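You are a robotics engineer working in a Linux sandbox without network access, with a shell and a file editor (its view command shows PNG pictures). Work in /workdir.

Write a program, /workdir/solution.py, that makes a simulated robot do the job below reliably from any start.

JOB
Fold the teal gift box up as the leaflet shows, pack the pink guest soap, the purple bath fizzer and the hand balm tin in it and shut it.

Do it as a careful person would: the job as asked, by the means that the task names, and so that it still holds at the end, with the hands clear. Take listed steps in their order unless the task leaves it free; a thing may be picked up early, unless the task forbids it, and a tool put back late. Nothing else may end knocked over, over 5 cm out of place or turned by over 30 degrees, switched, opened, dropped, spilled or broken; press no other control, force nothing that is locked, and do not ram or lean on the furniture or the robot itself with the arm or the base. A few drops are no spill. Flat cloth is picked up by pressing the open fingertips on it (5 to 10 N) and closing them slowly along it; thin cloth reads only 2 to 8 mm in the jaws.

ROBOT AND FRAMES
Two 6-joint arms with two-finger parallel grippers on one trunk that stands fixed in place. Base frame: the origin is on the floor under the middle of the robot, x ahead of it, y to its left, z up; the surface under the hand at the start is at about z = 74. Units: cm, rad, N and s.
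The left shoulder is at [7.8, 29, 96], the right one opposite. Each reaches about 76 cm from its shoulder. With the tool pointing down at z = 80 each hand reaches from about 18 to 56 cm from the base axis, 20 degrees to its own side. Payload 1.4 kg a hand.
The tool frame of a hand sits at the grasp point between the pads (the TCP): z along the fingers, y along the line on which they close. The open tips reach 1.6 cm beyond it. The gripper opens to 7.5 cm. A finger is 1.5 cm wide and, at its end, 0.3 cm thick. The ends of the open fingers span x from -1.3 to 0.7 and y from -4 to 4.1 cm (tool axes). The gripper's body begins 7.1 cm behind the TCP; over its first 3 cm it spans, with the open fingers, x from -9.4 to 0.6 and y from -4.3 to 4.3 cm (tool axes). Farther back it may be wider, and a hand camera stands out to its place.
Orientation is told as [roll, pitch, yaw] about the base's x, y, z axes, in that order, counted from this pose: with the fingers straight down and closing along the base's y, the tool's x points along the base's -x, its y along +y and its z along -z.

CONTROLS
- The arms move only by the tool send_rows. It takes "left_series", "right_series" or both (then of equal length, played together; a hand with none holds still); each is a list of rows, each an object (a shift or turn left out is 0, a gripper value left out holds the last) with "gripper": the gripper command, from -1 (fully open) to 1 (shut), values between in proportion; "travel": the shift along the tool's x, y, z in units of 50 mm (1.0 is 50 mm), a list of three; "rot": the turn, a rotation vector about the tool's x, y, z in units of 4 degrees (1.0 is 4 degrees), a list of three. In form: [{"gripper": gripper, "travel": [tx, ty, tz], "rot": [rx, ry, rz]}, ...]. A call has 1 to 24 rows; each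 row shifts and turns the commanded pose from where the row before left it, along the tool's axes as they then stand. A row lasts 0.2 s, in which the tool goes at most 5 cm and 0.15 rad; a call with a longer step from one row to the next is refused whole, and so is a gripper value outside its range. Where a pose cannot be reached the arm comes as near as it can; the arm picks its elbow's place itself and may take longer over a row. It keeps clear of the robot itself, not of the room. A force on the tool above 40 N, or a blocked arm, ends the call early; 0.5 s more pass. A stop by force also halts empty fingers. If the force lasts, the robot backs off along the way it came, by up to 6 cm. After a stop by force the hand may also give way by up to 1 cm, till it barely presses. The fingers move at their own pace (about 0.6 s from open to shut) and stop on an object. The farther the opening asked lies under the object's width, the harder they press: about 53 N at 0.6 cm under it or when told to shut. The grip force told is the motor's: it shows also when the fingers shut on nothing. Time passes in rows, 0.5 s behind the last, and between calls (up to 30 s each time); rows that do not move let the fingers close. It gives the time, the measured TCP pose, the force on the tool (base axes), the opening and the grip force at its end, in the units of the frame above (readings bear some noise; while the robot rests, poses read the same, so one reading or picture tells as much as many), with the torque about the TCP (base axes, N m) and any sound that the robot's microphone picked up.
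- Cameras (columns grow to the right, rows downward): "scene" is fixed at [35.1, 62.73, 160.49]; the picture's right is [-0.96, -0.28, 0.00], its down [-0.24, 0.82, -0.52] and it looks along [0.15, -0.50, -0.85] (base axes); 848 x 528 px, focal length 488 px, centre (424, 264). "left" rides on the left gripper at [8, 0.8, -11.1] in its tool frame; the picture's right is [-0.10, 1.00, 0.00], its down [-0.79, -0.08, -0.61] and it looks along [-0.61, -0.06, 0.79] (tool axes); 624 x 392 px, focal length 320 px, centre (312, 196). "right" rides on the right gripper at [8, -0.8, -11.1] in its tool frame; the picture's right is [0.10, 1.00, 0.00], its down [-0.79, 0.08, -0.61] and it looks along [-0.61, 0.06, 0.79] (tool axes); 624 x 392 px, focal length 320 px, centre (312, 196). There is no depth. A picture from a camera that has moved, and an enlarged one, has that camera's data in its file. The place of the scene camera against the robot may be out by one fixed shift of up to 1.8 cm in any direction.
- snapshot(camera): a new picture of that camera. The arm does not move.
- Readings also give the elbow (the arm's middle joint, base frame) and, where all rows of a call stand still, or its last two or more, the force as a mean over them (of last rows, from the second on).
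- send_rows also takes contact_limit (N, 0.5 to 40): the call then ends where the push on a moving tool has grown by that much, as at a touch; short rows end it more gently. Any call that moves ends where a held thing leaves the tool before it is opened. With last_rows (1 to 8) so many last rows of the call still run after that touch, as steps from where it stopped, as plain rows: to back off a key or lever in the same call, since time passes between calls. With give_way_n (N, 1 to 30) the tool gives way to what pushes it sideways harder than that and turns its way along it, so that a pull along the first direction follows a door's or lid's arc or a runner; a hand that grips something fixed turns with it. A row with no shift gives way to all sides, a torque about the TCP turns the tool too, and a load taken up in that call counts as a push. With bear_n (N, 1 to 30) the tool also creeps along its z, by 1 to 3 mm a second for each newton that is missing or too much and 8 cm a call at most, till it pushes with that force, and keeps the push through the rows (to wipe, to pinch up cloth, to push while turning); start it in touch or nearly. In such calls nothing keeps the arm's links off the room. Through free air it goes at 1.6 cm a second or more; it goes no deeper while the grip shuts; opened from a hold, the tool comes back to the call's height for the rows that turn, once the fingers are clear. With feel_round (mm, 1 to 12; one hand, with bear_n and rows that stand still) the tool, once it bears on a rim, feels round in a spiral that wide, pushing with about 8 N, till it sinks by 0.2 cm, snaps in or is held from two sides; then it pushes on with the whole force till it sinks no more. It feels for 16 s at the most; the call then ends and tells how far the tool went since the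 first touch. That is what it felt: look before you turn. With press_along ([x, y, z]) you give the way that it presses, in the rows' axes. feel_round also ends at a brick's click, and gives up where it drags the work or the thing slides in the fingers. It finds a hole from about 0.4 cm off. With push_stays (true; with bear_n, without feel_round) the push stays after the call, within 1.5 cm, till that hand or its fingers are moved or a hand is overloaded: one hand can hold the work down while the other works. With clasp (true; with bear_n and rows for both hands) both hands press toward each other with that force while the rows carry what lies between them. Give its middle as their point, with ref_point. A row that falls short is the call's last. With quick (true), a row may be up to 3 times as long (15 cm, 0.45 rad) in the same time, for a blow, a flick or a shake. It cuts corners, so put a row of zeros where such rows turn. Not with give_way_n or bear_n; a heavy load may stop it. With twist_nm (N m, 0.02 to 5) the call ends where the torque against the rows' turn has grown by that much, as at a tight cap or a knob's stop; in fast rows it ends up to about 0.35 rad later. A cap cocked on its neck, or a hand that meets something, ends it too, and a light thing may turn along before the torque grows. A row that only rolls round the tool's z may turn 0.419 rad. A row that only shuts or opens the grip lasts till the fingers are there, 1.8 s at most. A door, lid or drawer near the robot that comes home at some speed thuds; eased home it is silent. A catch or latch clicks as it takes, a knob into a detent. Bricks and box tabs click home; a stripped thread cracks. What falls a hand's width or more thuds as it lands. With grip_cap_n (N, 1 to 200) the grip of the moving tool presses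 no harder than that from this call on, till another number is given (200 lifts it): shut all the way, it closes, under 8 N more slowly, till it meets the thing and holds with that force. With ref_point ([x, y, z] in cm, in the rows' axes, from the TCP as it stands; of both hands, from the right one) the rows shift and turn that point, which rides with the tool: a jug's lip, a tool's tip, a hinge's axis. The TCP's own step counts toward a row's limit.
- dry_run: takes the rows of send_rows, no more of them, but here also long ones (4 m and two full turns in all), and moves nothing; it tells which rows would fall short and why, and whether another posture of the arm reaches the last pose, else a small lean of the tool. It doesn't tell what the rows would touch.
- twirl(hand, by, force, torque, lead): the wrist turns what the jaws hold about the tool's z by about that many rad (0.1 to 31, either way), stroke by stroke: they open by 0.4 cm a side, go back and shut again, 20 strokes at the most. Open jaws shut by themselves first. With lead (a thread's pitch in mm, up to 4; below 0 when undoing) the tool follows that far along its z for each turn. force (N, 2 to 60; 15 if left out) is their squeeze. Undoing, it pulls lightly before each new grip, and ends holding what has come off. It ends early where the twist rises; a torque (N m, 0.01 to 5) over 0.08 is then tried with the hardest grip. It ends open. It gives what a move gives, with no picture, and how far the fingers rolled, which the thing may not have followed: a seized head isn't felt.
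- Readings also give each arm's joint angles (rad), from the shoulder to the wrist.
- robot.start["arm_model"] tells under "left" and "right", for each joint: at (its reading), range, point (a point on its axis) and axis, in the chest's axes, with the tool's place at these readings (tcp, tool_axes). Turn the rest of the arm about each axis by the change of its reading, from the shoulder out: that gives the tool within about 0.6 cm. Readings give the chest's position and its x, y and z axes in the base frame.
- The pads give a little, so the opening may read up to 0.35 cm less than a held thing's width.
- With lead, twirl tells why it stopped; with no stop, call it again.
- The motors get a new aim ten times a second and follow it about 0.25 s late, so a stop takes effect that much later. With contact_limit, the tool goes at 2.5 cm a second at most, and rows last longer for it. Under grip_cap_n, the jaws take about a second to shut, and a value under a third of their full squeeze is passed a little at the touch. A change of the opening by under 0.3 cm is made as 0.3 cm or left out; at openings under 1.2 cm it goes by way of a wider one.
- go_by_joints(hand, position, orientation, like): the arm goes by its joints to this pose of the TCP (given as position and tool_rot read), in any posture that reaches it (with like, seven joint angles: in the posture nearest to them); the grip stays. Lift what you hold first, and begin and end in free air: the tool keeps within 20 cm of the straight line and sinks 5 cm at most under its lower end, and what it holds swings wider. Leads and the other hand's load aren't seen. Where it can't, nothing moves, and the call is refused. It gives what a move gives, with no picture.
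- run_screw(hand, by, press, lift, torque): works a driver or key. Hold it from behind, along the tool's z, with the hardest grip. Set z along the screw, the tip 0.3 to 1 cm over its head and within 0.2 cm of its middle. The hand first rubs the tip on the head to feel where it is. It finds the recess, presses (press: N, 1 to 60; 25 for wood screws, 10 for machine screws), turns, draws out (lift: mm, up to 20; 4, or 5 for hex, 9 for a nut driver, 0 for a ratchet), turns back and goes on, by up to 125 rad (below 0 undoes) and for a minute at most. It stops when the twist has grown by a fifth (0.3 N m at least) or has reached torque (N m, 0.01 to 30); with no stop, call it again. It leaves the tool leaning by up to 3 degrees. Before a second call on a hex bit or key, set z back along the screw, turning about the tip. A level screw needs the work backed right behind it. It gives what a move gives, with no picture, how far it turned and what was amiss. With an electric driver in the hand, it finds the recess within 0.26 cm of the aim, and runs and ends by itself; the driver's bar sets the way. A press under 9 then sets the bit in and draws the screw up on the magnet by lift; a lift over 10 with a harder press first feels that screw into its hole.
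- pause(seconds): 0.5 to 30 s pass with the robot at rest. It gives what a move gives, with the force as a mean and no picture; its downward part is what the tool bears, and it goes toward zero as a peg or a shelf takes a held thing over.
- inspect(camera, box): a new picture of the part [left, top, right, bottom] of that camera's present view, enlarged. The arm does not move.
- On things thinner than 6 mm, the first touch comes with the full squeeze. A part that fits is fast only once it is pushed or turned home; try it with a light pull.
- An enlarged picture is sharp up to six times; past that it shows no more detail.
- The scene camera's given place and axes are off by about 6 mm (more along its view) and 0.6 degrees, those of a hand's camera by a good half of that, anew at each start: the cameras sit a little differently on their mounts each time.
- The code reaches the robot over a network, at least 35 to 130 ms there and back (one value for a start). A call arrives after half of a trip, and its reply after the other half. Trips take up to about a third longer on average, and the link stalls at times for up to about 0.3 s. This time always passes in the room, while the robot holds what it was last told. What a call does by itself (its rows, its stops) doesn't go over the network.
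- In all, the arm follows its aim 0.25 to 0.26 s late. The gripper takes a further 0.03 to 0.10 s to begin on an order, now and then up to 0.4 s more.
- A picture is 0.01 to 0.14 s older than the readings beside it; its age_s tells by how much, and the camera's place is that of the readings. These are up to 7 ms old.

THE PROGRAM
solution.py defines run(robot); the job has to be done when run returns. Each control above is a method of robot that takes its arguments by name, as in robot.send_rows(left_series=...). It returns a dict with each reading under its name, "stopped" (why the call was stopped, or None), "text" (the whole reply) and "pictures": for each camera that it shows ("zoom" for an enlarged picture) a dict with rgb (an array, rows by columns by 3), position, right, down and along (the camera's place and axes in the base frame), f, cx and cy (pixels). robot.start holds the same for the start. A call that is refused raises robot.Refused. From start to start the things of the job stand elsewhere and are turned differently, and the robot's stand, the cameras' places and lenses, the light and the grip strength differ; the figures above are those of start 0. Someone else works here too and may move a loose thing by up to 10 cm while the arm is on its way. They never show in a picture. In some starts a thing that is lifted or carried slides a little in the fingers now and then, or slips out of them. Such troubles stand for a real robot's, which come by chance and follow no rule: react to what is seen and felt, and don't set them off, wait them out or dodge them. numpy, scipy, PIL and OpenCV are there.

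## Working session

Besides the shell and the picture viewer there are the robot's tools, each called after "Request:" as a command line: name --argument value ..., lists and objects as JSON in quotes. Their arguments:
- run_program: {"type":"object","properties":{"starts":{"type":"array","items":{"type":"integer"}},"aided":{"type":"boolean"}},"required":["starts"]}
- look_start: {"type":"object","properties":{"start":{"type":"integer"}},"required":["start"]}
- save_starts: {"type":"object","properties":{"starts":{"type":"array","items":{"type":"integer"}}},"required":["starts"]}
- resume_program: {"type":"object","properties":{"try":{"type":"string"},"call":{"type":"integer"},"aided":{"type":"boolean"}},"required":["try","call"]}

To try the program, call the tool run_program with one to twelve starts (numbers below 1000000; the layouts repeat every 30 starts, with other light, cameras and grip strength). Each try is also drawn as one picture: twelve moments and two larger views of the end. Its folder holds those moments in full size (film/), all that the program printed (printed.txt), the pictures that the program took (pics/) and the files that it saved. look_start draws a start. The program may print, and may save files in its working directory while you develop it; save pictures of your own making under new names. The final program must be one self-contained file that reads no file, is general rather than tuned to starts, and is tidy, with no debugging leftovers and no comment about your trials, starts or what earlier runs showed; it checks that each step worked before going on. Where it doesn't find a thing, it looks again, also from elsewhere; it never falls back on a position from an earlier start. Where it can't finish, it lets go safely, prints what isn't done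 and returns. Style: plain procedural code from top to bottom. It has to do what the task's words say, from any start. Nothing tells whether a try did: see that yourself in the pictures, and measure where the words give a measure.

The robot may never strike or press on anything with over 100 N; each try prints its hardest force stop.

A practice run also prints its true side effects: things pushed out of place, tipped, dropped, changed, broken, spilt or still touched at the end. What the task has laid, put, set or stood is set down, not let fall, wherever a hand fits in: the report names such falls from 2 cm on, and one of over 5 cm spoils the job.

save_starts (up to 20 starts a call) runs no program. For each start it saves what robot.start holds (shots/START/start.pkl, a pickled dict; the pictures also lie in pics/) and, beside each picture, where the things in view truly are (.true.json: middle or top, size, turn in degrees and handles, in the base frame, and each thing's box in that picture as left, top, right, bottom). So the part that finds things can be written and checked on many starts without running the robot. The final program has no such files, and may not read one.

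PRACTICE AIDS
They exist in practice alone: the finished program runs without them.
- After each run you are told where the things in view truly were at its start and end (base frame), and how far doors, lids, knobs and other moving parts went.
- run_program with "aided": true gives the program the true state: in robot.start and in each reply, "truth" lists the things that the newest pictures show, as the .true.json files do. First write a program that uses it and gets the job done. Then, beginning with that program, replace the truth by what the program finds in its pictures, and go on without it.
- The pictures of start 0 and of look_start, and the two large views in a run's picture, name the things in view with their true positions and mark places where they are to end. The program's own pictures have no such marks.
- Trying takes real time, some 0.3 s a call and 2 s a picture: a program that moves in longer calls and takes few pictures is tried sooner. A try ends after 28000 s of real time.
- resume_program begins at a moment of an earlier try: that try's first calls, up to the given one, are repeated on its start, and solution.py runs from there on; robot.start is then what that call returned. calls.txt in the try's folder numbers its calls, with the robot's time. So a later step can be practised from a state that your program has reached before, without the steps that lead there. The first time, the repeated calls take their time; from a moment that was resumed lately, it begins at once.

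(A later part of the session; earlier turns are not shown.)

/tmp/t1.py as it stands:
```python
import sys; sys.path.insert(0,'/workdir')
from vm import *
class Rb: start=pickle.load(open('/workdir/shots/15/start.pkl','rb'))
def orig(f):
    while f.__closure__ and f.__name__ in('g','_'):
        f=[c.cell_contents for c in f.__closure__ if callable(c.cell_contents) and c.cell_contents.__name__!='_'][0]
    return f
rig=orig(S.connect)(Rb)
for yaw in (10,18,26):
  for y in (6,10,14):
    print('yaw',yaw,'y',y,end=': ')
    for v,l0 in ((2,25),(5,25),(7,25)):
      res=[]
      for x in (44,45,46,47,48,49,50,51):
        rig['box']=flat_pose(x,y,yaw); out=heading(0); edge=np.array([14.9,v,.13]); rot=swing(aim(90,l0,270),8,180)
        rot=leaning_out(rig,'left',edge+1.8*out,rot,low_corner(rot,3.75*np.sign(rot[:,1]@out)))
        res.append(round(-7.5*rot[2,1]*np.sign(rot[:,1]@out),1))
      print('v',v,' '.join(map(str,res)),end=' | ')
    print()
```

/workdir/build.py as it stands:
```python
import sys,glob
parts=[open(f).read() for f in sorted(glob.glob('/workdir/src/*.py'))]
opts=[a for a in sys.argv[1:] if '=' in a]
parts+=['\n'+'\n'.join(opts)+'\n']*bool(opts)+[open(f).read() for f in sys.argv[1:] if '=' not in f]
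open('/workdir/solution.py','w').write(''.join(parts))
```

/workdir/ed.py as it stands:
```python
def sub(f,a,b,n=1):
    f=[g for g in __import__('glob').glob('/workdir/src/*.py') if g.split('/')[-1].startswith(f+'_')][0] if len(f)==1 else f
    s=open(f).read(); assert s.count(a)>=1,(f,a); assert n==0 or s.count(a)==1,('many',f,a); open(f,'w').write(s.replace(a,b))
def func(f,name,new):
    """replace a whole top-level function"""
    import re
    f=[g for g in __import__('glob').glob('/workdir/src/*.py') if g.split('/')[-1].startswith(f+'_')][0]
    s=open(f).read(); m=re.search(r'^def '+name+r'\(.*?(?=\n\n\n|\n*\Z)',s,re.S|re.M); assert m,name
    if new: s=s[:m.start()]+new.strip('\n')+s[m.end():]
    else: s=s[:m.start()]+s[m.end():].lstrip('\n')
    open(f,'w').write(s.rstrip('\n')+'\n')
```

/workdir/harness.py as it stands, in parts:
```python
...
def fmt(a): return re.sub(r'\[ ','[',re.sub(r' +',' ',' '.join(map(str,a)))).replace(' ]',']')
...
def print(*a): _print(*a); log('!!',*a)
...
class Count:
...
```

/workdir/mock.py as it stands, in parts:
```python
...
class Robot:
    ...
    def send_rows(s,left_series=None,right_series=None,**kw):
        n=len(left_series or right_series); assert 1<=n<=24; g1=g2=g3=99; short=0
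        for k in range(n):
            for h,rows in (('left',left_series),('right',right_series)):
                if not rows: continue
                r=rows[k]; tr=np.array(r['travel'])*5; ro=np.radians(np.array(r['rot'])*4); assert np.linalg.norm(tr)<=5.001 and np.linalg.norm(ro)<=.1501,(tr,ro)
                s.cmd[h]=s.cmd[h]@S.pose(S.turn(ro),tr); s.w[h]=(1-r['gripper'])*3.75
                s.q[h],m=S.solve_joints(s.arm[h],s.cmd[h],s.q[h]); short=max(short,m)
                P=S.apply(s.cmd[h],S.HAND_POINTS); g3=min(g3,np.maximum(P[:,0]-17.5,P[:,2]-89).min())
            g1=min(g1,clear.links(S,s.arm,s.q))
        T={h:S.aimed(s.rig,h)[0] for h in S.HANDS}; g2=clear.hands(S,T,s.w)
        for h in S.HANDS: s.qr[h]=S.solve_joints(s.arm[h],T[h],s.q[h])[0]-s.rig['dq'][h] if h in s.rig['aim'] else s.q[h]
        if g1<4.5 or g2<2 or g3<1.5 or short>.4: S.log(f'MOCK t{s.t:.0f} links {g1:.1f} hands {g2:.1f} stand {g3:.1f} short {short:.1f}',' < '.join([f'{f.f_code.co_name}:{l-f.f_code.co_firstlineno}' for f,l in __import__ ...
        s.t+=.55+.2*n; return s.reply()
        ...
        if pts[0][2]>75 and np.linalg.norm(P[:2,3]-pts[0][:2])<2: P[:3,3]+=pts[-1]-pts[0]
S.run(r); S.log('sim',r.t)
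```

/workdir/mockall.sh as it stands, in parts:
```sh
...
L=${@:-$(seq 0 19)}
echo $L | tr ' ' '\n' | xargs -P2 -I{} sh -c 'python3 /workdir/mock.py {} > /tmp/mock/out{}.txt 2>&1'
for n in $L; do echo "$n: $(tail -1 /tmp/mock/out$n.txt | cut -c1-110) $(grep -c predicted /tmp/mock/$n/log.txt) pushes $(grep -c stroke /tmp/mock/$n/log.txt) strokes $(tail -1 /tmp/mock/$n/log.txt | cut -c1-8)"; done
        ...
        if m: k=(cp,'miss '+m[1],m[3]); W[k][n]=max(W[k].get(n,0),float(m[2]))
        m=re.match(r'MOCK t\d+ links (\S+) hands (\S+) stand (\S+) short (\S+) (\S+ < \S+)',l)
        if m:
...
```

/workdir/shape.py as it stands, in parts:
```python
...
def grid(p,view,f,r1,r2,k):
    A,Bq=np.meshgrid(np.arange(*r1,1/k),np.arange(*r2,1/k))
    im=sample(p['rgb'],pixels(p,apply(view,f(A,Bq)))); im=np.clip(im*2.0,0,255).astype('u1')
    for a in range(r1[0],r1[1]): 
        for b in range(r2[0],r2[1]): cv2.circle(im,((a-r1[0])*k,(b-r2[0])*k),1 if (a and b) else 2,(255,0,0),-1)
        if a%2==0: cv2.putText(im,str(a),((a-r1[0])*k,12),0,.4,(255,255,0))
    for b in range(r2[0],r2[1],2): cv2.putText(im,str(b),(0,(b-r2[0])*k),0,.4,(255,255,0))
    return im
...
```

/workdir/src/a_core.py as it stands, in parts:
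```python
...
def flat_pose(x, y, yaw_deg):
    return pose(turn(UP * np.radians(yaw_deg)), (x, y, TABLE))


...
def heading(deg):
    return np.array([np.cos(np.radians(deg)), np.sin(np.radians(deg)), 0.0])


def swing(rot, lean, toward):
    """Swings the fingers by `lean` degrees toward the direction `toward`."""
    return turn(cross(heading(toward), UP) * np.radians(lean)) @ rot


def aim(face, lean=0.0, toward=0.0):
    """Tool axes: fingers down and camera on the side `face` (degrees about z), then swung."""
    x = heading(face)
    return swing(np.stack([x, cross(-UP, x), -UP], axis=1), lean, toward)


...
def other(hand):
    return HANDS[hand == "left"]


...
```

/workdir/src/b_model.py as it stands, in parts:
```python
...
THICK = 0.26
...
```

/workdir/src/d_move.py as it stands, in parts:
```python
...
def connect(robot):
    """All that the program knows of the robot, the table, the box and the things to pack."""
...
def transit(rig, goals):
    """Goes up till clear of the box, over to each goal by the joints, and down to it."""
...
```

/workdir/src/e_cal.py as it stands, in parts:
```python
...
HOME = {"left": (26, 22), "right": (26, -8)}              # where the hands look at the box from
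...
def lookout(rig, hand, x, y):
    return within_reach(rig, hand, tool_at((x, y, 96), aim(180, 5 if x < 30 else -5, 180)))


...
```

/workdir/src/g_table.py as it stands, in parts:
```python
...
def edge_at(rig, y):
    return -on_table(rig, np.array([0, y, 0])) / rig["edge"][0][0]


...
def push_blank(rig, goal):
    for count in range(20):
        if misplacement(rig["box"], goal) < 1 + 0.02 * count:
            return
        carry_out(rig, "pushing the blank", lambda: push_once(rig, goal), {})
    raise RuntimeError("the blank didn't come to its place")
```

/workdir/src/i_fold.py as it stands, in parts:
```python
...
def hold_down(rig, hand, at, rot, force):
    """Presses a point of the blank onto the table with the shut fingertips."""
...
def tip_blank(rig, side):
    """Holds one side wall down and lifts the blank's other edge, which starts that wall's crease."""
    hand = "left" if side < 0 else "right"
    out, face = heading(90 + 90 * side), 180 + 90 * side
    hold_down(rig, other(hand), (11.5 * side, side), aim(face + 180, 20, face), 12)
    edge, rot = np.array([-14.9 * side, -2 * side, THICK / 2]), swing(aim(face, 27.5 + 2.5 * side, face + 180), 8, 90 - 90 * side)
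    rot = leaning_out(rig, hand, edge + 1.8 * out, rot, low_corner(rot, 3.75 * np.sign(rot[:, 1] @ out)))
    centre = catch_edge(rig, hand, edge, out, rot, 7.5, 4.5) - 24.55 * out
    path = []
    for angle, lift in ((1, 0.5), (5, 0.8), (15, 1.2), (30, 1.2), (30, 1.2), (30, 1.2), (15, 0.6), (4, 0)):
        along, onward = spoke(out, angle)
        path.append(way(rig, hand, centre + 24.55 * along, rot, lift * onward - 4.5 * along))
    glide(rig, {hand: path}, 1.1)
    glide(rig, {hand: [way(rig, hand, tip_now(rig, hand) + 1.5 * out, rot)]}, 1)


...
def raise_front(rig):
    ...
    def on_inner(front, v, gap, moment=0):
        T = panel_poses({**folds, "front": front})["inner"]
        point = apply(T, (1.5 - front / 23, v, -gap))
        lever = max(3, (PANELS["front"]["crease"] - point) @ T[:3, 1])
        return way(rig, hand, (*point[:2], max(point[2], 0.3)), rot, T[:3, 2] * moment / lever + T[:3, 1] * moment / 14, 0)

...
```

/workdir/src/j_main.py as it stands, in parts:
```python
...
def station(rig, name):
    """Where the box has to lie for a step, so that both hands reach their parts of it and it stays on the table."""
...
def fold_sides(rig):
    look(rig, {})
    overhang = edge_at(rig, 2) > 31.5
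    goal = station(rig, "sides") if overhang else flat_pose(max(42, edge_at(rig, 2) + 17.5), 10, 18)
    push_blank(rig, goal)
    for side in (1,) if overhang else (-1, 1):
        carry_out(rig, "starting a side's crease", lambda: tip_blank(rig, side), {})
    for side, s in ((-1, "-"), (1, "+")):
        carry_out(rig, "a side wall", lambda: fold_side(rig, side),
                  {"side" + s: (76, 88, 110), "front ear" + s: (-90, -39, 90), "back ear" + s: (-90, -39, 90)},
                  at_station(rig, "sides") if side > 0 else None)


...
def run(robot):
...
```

```bash
cd /workdir && cat > /tmp/e.py <<'E'
from ed import *
sub('i','max(point[2], 0.3)), rot','max(point[2], 0.6)), rot')
sub('i','hold_down(rig, other(hand), (11.5 * side, side), aim(face + 180, 20, face), 12)','hold_down(rig, other(hand), (11.5 * side, 1.5 - side / 2), aim(face + 180, 20, face), 12)')
sub('i','np.array([-14.9 * side, -2 * side, THICK / 2]), swing(aim(face, 27.5 + 2.5 * side, face + 180), 8, 90 - 90 * side)','np.array([-14.9 * side, 1.5 - 3.5 * side, THICK / 2]), swing(aim(face, 30, face + 180), 8, 90 - 90 * side)')
E
PYTHONPATH=. python3 /tmp/e.py && python3 build.py harness.py
cat > grid.py <<'E'
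# python3 grid.py "steps" "x,y,yaw" ...   clearance of steps at given box poses (mock)
import sys,re
args=sys.argv[1:]; sys.argv=['mock.py','15']
src=open('/workdir/mock.py').read(); exec(src[:src.index('S.run(r)')].replace('g1<4.5 or g2<2 or g3<1.5 or short>.4','True'))
out=[]; S.log=lambda *a: out.append(S.fmt(a))
for p in args[1:]:
    r=Robot(15); rig=S.connect(S.Count(r)); rig['edge']=(S.heading(0),10); line=p+': '
    for step in args[0].split(';'):
        rig['box']=S.flat_pose(*eval(p)); S.transit(rig,{h:S.lookout(rig,h,*S.HOME[h]) for h in S.HANDS}); out.clear()
        try: exec(step,vars(S),{'rig':rig})
        except RuntimeError as e: line+=f'ERR {e} '
        if not out: continue
        S.transit(rig,{h:S.lookout(rig,h,*S.HOME[h]) for h in S.HANDS})
        M=np.array([[float(v) for v in re.match(r'MOCK t\d+ links (\S+) hands (\S+) stand (\S+) short (\S+)',l).groups()] for l in out if l.startswith('MOCK')])
        miss=max([float(l.split()[2]) for l in out if 'MISS' in l],default=0)
        line+=f"| l{M[:,0].min()} h{M[:,1].min()} s{M[:,2].min()} sh{M[:,3].max()} m{miss} "
    print(line)
E
export OMP_NUM_THREADS=1; python3 grid.py "tip_blank(rig,-1);tip_blank(rig,1);rig['folds']['side-']=7;fold_side(rig,-1)" 38,10,18 39,10,12 39,10,24 40,10,18 42,10,10 42,10,18 42,10,26 42,6,18 42,14,18 47,10,14 47,10,22 47,10,30 47,6,22 47,14,22 48.8,10,22; sed -i 's/for v,l0 in ((2,25),(5,25),(7,25))/for v,l0 in ((5,30),)/; s/for yaw in (10,18,26)/for yaw in (10,14,18,22)/' /tmp/t1.py; python3 /tmp/t1.py
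```

```text
38,10,18: | l6.8 h13.8 s1.8 sh0.0 m0 | l4.6 h13.8 s1.5 sh0.0 m0 | l5.8 h6.7 s-1.4 sh0.0 m0 
39,10,12: | l7.0 h13.8 s3.1 sh0.0 m0 | l3.7 h13.8 s2.2 sh0.0 m0 | l5.9 h6.8 s-0.8 sh0.0 m0 
39,10,24: | l6.6 h13.8 s2.5 sh0.0 m0 | l5.2 h13.8 s3.0 sh0.0 m0 | l5.8 h6.7 s0.3 sh0.0 m0 
40,10,18: | l6.8 h13.8 s3.7 sh0.0 m0 | l4.3 h13.8 s3.5 sh0.0 m0 | l5.9 h6.7 s0.6 sh0.0 m0 
42,10,10: | l5.1 h13.8 s6.2 sh0.0 m0 | l2.7 h13.8 s5.1 sh0.0 m0 | l6.1 h6.8 s2.0 sh0.0 m0 
42,10,18: | l6.8 h13.8 s5.6 sh0.0 m0 | l4.0 h13.8 s5.4 sh0.0 m0 | l6.0 h6.8 s2.6 sh0.0 m0 
42,10,26: | l6.6 h13.8 s5.4 sh0.0 m0 | l5.2 h13.8 s6.2 sh0.0 m0 | l5.9 h6.7 s3.6 sh0.0 m0 
42,6,18: | l6.5 h13.8 s5.6 sh0.0 m0 | l4.6 h13.8 s5.4 sh0.0 m0 | l6.3 h6.7 s2.6 sh0.0 m0 
42,14,18: | l6.7 h13.8 s5.7 sh0.0 m0 | l3.4 h13.8 s5.4 sh0.0 m0 | l5.9 h6.9 s2.6 sh0.0 m0 
47,10,14: | l5.6 h13.1 s9.4 sh0.0 m0 | l2.6 h13.4 s7.8 sh0.0 m0 | l6.5 h6.8 s7.2 sh0.0 m0 
47,10,22: | l6.7 h13.8 s10.3 sh0.0 m0 | l4.1 h13.8 s8.3 sh0.0 m0 | l6.2 h6.7 s8.0 sh0.0 m0 
47,10,30: | l6.6 h13.8 s10.3 sh0.0 m0 | l5.3 h13.8 s9.4 sh0.0 m0 | l6.0 h6.7 s9.2 sh0.0 m0 
47,6,22: | l6.5 h13.8 s10.0 sh0.0 m0 | l4.8 h13.8 s8.3 sh0.0 m0 | l6.5 h6.7 s8.0 sh0.0 m0 
47,14,22: | l6.4 h13.8 s10.4 sh0.0 m0 | l3.3 h13.8 s8.5 sh0.0 m0 | l6.1 h6.8 s8.0 sh0.0 m0 
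48.8,10,22: | l6.3 h13.5 s10.7 sh0.0 m0 | l4.0 h13.4 s8.9 sh0.0 m0 | l6.3 h6.8 s8.9 sh0.0 m0 
yaw 10 y 6: v 5 0.7 0.7 0.3 -0.0 -0.0 -0.4 -0.7 -1.1 | 
yaw 10 y 10: v 5 1.0 0.7 0.3 0.3 -0.0 -0.4 -0.8 -1.1 | 
yaw 10 y 14: v 5 1.0 0.7 0.3 0.3 -0.1 -0.4 -0.8 -0.8 | 
yaw 14 y 6: v 5 1.0 1.0 0.7 0.4 0.0 0.0 -0.3 -0.7 | 
yaw 14 y 10: v 5 1.0 1.0 0.7 0.3 0.3 -0.0 -0.4 -0.7 | 
yaw 14 y 14: v 5 1.0 1.0 0.7 0.3 0.3 -0.1 -0.4 -0.8 | 
yaw 18 y 6: v 5 1.0 1.0 1.0 0.7 0.4 0.4 0.0 -0.3 | 
yaw 18 y 10: v 5 1.0 1.0 1.0 0.7 0.7 0.4 0.0 -0.3 | 
yaw 18 y 14: v 5 1.0 1.0 1.0 0.7 0.7 0.3 -0.0 -0.4 | 
yaw 22 y 6: v 5 1.0 1.0 1.0 1.0 0.7 0.7 0.4 0.1 | 
yaw 22 y 10: v 5 1.0 1.0 1.0 1.0 1.0 0.7 0.4 0.0 | 
yaw 22 y 14: v 5 1.0 1.0 1.0 1.0 1.0 0.7 0.3 -0.0 | 
```

```bash
cd /workdir && cat > /tmp/e.py <<'E'
from ed import *
sub('j','''    overhang = edge_at(rig, 2) > 31.5
    goal = station(rig, "sides") if overhang else flat_pose(max(42, edge_at(rig, 2) + 17.5), 10, 18)
    push_blank(rig, goal)
''','''    x = max(42, edge_at(rig, 2) + 17.5)
    overhang = x > 48.5                   # the far edge would be out of reach, so the near one is to jut over the table's
    push_blank(rig, station(rig, "sides") if overhang else flat_pose(x, 10, np.interp(x, (42, 47), (18, 24))))
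''')
E
PYTHONPATH=. python3 /tmp/e.py && python3 build.py harness.py; ./mockall.sh 8 15 19 9; sed -n 1,200p src/c_vis.py; cat src/e_cal.py
```

```text
8: The box is folded, packed and shut. 14 pushes 14 strokes sim 988.
15: The box is folded, packed and shut. 9 pushes 10 strokes sim 960.
19: The box is folded, packed and shut. 2 pushes 3 strokes sim 814.
9: The box is folded, packed and shut. 1 pushes 1 strokes sim 807.
2.4 links fold_side:12<carry_out:7 4 8:0.4 15:0.4 19:0.2 9:0.3
2.4 links fold_side:13<carry_out:7 4 8:2.4 15:2.4 19:2.4 9:2.4
4.1 links break_crease:6<carry_out:7 2 19:3.5 9:3.7
5.6 links transit:11<look:6 4 8:2.9 15:2.9 19:2.9 9:2.8


# ---------------------------------------------------------------- pictures

GRID = 0.5                                # cm a pixel in views from above
GRID_X, GRID_Y = np.arange(0, 100, GRID), np.arange(-70, 85, GRID)
GROUND = np.stack(np.broadcast_arrays(GRID_X[:, None], GRID_Y, TABLE), axis=-1)


def camera_pose(picture):
    u, _, vt = np.linalg.svd(np.stack([picture["right"], picture["down"], picture["along"]], axis=1))
    return pose(u @ vt, picture["position"])


def pixels(picture, points):
    """Pixel places of points given in the camera's frame."""
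    depth = np.maximum(points[..., 2:], 0.5)
    return points[..., :2] / depth * picture["f"] + (picture["cx"] - 0.5, picture["cy"] - 0.5)


def in_view(picture, points, margin=3):
    height, width = picture["rgb"].shape[:2]
    places = pixels(picture, points)
    return (points[..., 2] > 3) & (places > margin).all(-1) & (places < (width - 1 - margin, height - 1 - margin)).all(-1)


def sample(image, places):
    flat = places.reshape(-1, places.shape[-2], 2).astype(np.float32)
    values = cv2.remap(image, flat[..., 0], flat[..., 1], cv2.INTER_LINEAR, borderMode=cv2.BORDER_REPLICATE)
    return values.reshape(places.shape[:-1] + image.shape[2:])


def log_colours(picture):
    return np.log(cv2.GaussianBlur(picture["rgb"].astype(np.float32), (0, 0), 0.8) + 6)


def tealness(picture):
    colours = log_colours(picture)
    return colours[..., 1] - colours[..., 0] - picture.get("cast", 0)


def from_above(picture, camera, image, height=0.0):
    """An image of the picture's size, laid on a level plane: rows along x, columns along y; and what of it is in view."""
    points = apply(inv(camera), GROUND + height * UP)
    return sample(image, pixels(picture, points)), in_view(picture, points)


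def colour_cast(picture, camera):
    """How much greener than usual a camera shows the blank, which has to be in view."""
    teal, seen = from_above(picture, camera, tealness(picture))
    seen &= (np.abs(GRID_X - 46) < 24)[:, None] & (np.abs(GRID_Y - 22) < 38)
    return np.percentile(teal[seen], 92) - 0.62


def wood_colour(pictures, box):
    """The colour that a camera shows round the flat blank."""
    local = apply(inv(box), GROUND)
    around = (np.abs(local[..., 0]) < 22) & (np.abs(local[..., 1] - 7) < 32)
    colours = []
    for picture in pictures:
        colour, seen = from_above(picture, picture["pose"], log_colours(picture))
        colours.append(colour[around & seen & (colour[..., 2] - colour[..., 0] < -0.2)])
    return np.median(np.concatenate(colours), axis=0)


def colour_masks(picture, wood):
    """Which pixels show the table, the card and each of the things, by their colour against the table's."""
    red, green, blue = np.moveaxis(log_colours(picture) - wood, -1, 0)
    blue = blue - red
    green = green - red - blue / 3
    purple = blue - 2 * green
    return {"table": (np.abs(green) < 0.06) & (np.abs(blue) < 0.16) & (red > -0.8),
            "brown": (blue < 0.16) & (red > -1.0), "card": tealness(picture) > TEAL,
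            "soap": (green < -0.03) & (purple > 0.28) & (purple < 0.62) & (red > -0.65),
            "fizzer": (green < -0.11) & (purple > 0.62) & (blue > 0.3) & (red > -1.3),
            "tin": (green > 0.055) & (green - 0.42 * blue > 0.09) & (blue < 0.1) & (red > -0.8)}


def find_blank(picture, camera):
    """Where the flat blank covers the most teal, and the share of it that is seen teal."""
    teal, seen = from_above(picture, camera, tealness(picture), THICK)
    votes = cv2.copyMakeBorder((np.where(teal > TEAL, 1.0, -0.3) * seen).astype(np.float32), 72, 72, 72, 72, cv2.BORDER_CONSTANT)
    best = (-np.inf, None)
    for yaw in range(0, 360, 3):
        shape = np.zeros((145, 145), np.float32)
        for panel in PANELS.values():
            corners = panel["outline"] @ flat_pose(0, 0, yaw)[:2, :2].T / GRID + 72
            cv2.fillPoly(shape, [np.round(corners[:, ::-1] * 16).astype(np.int32)], 1.0, shift=4)
        score = cv2.matchTemplate(votes, shape, cv2.TM_CCORR) / shape.sum()
        row, column = np.unravel_index(score.argmax(), score.shape)
        if score[row, column] > best[0]:
            best = (score[row, column], flat_pose(GRID_X[row], GRID_Y[column], yaw))
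    return best[1], best[0]


def covered(poses, eye, points, short_of=None):
    """Which rays from the eye through the points meet a panel (at least `short_of` cm before the point)."""
    hit = np.zeros(len(points), bool)
    for name, T in poses.items():
        back = inv(T)
        e, p = apply(back, eye), apply(back, points)
        t = (THICK / 2 - e[2]) / (p[:, 2] - e[2] + 1e-9)
        ok = (t > 0) & ~hit
        if short_of is not None:
            ok &= (1 - t) * np.linalg.norm(p - e, axis=1) > short_of
        at = (e + t[ok, None] * (p[ok] - e))[:, :2]
        within = inside(at, PANELS[name]["outline"])
        if name == "floor":
            within &= ~(inside(at, SLOTS[0]) | inside(at, SLOTS[1]))
        hit[ok] |= within
    return hit


def fit_flat(picture, view, reaches=(24, 12, 6, 3, 3)):
    """Fits the view (box frame to camera frame) to the flat blank's outline. Also gives the fit's
    information matrix, and how many points of the outline agree with it."""
    teal = tealness(picture)
    poses = panel_poses({})
    rim, out = RIM["at"][~RIM["crease"]], RIM["out"][~RIM["crease"]]
    for reach in reaches:
        eye = inv(view)[:3, 3]
        at = rim + np.where(((eye - rim) * out).sum(1) > 0, -1, 1)[:, None] * UP * THICK / 2
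        points = apply(view, at)
        places = pixels(picture, points)
        along = pixels(picture, apply(view, at + 0.1 * np.cross(UP, out))) - places
        normals = along[:, ::-1] * (1, -1) / (np.linalg.norm(along, axis=1)[:, None] + 1e-9)
        normals *= np.sign(((pixels(picture, apply(view, at + 0.1 * out)) - places) * normals).sum(1))[:, None]
        use = in_view(picture, points) & ~covered(poses, eye, rim + 0.4 * out)
        if use.sum() < 20:
            return view, np.zeros((6, 6)), 0
        points, places, normals = points[use], places[use], normals[use]
        steps = np.arange(-reach - 3, reach + 3.1, 0.5)
        profile = sample(teal, places[:, None] + normals[:, None] * steps[:, None])
        drop = (profile[:, 4:-8] - profile[:, 8:-4]) * ((profile[:, :-12] > TEAL) & (profile[:, 12:] < TEAL - 0.1))
        drop *= 1 - 0.3 * np.abs(steps[6:-6]) / reach
        found = drop.max(1) > 0.15
        points, normals, off = points[found], normals[found], steps[6:-6][drop.argmax(1)][found]
        slope = np.c_[normals, -(normals * points[:, :2]).sum(1) / points[:, 2]] * (picture["f"] / points[:, 2:])
        J = np.c_[slope, np.cross(points, slope)]
        x = np.zeros(6)
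        for scale in (reach, reach / 2, reach / 4, max(reach / 6, 0.7)):
            weight = 1 / (1 + ((J @ x - off) / scale) ** 2) ** 2
            information = J.T @ (J * weight[:, None]) + np.diag([0.5] * 3 + [200] * 3)
            x = np.linalg.solve(information, J.T @ (weight * off))
        view = nudge(x) @ view
    return view, information, int((np.abs(J @ x - off) < 1.2).sum())


def find_apexes(pictures, mount):
    """Pixel places of the two open fingertips: the tops of what stays dark in all of a hand's pictures."""
    green = np.median([cv2.GaussianBlur(p["rgb"][..., 1].astype(np.float32), (0, 0), 0.6) for p in pictures], axis=0)
    places = []
    for u, v in np.round(pixels(pictures[0], apply(inv(mount), APEXES))).astype(int):
        patch = cv2.resize(green[v - 30:v + 40, u - 35:u + 35], None, fx=4, fy=4, interpolation=cv2.INTER_LINEAR)
        dark = patch < (np.percentile(patch[-40:], 8) + np.median(patch[:60])) / 2
        count, labels, stats, _ = cv2.connectedComponentsWithStats(dark.astype(np.uint8))
        if count < 2:
            return None
        rows, columns = np.nonzero(labels == 1 + stats[1:, cv2.CC_STAT_AREA].argmax())
        top = rows < rows.min() + 8
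        places.append((u - 35 + (columns[top].mean() - 1.5) / 4, v - 30 + (rows.min() - 2) / 4))
    return np.array(places)


# ---------------------------------------------------------------- calibration

SPREAD = np.r_[np.radians([0.8, 0.8, 1.0, 2.0, 2.0, 4.0]), [0.4] * 3, np.radians([0.4] * 3)]    # joints, camera mount
ARM_NOISE = np.r_[[0.1] * 3, np.radians([0.3] * 3)]
HOME = {"left": (26, 22), "right": (26, -8)}              # where the hands look at the box from


def within_reach(rig, hand, T):
    """A waypoint with open fingers: the pose, drawn in until the arm reaches it with ease."""
    T = T.copy()
    for _ in range(16):
        if reaches(rig, hand, T):
            break
        T[:3, 3] += 2 * unit((24, 24 * SIDE[hand], 86) - T[:3, 3])
    return plain(T, 7.5)


def lookout(rig, hand, x, y):
    return within_reach(rig, hand, tool_at((x, y, 96), aim(180, 5 if x < 30 else -5, 180)))


def take(rig, hand):
    """A new picture, with the camera's true pose as far as it is known."""
    picture = dict(rig["robot"].snapshot(camera=hand)["pictures"][hand], cast=rig["cast"].get(hand, 0), hand=hand)
    picture["pose"] = actual(rig, hand) @ inv(read_pose(rig["reply"], hand)) @ camera_pose(picture) @ nudge(rig["mount"][hand])
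    return picture


def least_squares(residuals, x, rounds=3):
    for _ in range(rounds):
        now = residuals(x)
        J = np.array([(residuals(x + 1e-4 * e) - now) / 1e-4 for e in np.eye(len(x))]).T
        x = x - np.linalg.lstsq(J, now, rcond=None)[0]
    return x


def view_error(rig, sight, offsets, box):
    """How far a measured view of the box is from the one that follows from the arm's joints, in units of its noise."""
    tool = forward(rig["arm"][sight["hand"]], sight["joints"] + offsets[:6])[0]
    d = sight["view"] @ inv(box) @ tool @ sight["mount"] @ nudge(offsets[6:])
    return sight["weight"] @ np.r_[d[:3, 3], turn_vec(d[:3, :3])]


def calibrate(rig, sights, box, apexes):
    """Finds the offsets of both arms' joints and cameras together with the blank's pose; gives that and the misfits."""
    def unpack(x):
        return box @ nudge(np.r_[x[:2], 0, 0, 0, x[2]]), {"left": x[3:15], "right": x[15:]}

    def residuals(x):
        B, offsets = unpack(x)
        parts = [x[:3] / (2.0, 2.0, 0.05), x[3:] / np.tile(SPREAD, 2)]
        parts += [view_error(rig, sight, offsets[sight["hand"]], B) for sight in sights]
        for hand, (picture, mount, places) in apexes.items():
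            parts.append((pixels(picture, apply(inv(mount @ nudge(offsets[hand][6:])), APEXES)) - places).ravel() / 1.5)
        return np.concatenate(parts)

    x = np.concatenate([np.zeros(3)] + [np.r_[rig["dq"][h], rig["mount"][h]] for h in HANDS])
    B, offsets = unpack(least_squares(residuals, x, 2))
    for hand in HANDS:
        rig["dq"][hand], rig["mount"][hand] = offsets[hand][:6], offsets[hand][6:]
    return B, [np.linalg.norm(view_error(rig, sight, offsets[sight["hand"]], B)) for sight in sights]


def sight_flat(rig, hand, box, rough):
    """Takes a picture of the flat blank and measures the camera's pose against it; None if that fails."""
    picture = take(rig, hand)
    if hand not in rig["cast"]:
        picture["cast"] = rig["cast"][hand] = colour_cast(picture, picture["pose"])
    view = inv(picture["pose"]) @ box
    guesses = np.random.default_rng(0).normal(size=(12 if rough else 3, 6)) * (1, 1, 1, 0.04, 0.04, 0.06)
    fits = [fit_flat(picture, nudge(x * (k > 0)) @ view, (40, 24, 12, 6, 3, 3)) for k, x in enumerate(guesses)]
    fits = [fit for fit in fits if rows_between(inv(view), inv(fit[0]), 7, 0.25) == 1]
    view, information, agreeing = max(fits, key=lambda fit: fit[2], default=(None, None, 0))
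    if agreeing < 60:
        return None
    arm, reply = rig["arm"][hand], rig["reply"]
    noise = 9 * np.linalg.inv(information) + np.diag(ARM_NOISE ** 2)
    return {"hand": hand, "picture": picture, "view": view, "joints": joints(rig, hand) - rig["dq"][hand],
            "mount": inv(forward(arm, read_joints(reply, hand))[0]) @ camera_pose(picture),
            "weight": np.linalg.cholesky(np.linalg.inv(noise)).T}


def spot_blank(rig, attempt):
    """The blank's rough pose, from the scene camera and else from the hands."""
    picture = dict(rig["robot"].snapshot(camera="scene")["pictures"]["scene"])
    picture["cast"] = colour_cast(picture, camera_pose(picture))
    finds = [find_blank(picture, camera_pose(picture))]
    if attempt or finds[0][1] < 0.5:
        for hand, y in (("left", 36), ("left", 20), ("right", 0), ("right", -20)):
            make_room(rig, hand, y)
            transit(rig, {hand: lookout(rig, hand, 30, y)})
            picture = take(rig, hand)
            finds.append(find_blank(picture, picture["pose"]))
    box, share = max(finds[attempt % 2:], key=lambda find: find[1])
    if share < 0.35:
        raise RuntimeError("no flat blank in view")
    return box


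def survey(rig, box):
    """Looks at the flat blank with both hands from several sides and calibrates on it. Gives the pictures."""
    sights, apexes = [], {}
    for hand in HANDS:
        s, pictures = SIDE[hand], []
        make_room(rig, hand, -40 * s)
        views = [lookout(rig, hand, *HOME[hand])]
        for face, lean, toward, height in ((0, 0, 0, 15), (60, 15, 0, 12), (0, 25, 180, 14),
                                           (-75, 0, 0, 12), (-85, 20, 90, 9), (-30, 20, -90, 10)):
            at = box[:3, 3] - 5 * heading(s * face) + UP * height
            at[:2] = np.clip(at[:2], (32, -15), (44, 28 + 10 * s))
            views.insert(-1, within_reach(rig, hand, tool_at(at, aim(180 + s * face, lean, s * toward))))
        for view in views:
            transit(rig, {hand: view})
            sight = sight_flat(rig, hand, box, rough=len(pictures) < 3)
            if sight:
                sights.append(sight)
                pictures.append(sight["picture"])
                box, misfits = calibrate(rig, sights, box, apexes)
        if len(pictures) < 4:
            raise RuntimeError(f"the {hand} camera didn't make out the blank")
        rig["wood"][hand] = wood_colour(pictures, box)
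        mount = inv(read_pose(rig["robot"].start, hand)) @ camera_pose(rig["robot"].start["pictures"][hand])
        places = find_apexes(pictures, mount)
        if places is not None:
            apexes[hand] = (pictures[0], mount, places)
    for _ in range(3):
        rig["box"], misfits = calibrate(rig, sights, box, apexes)
        if max(misfits) < 6:
            return [dict(sight["picture"], pose=rig["box"] @ inv(sight["view"])) for sight in sights]
        sights.pop(np.argmax(misfits))
    raise RuntimeError("the views of the blank disagree")
```

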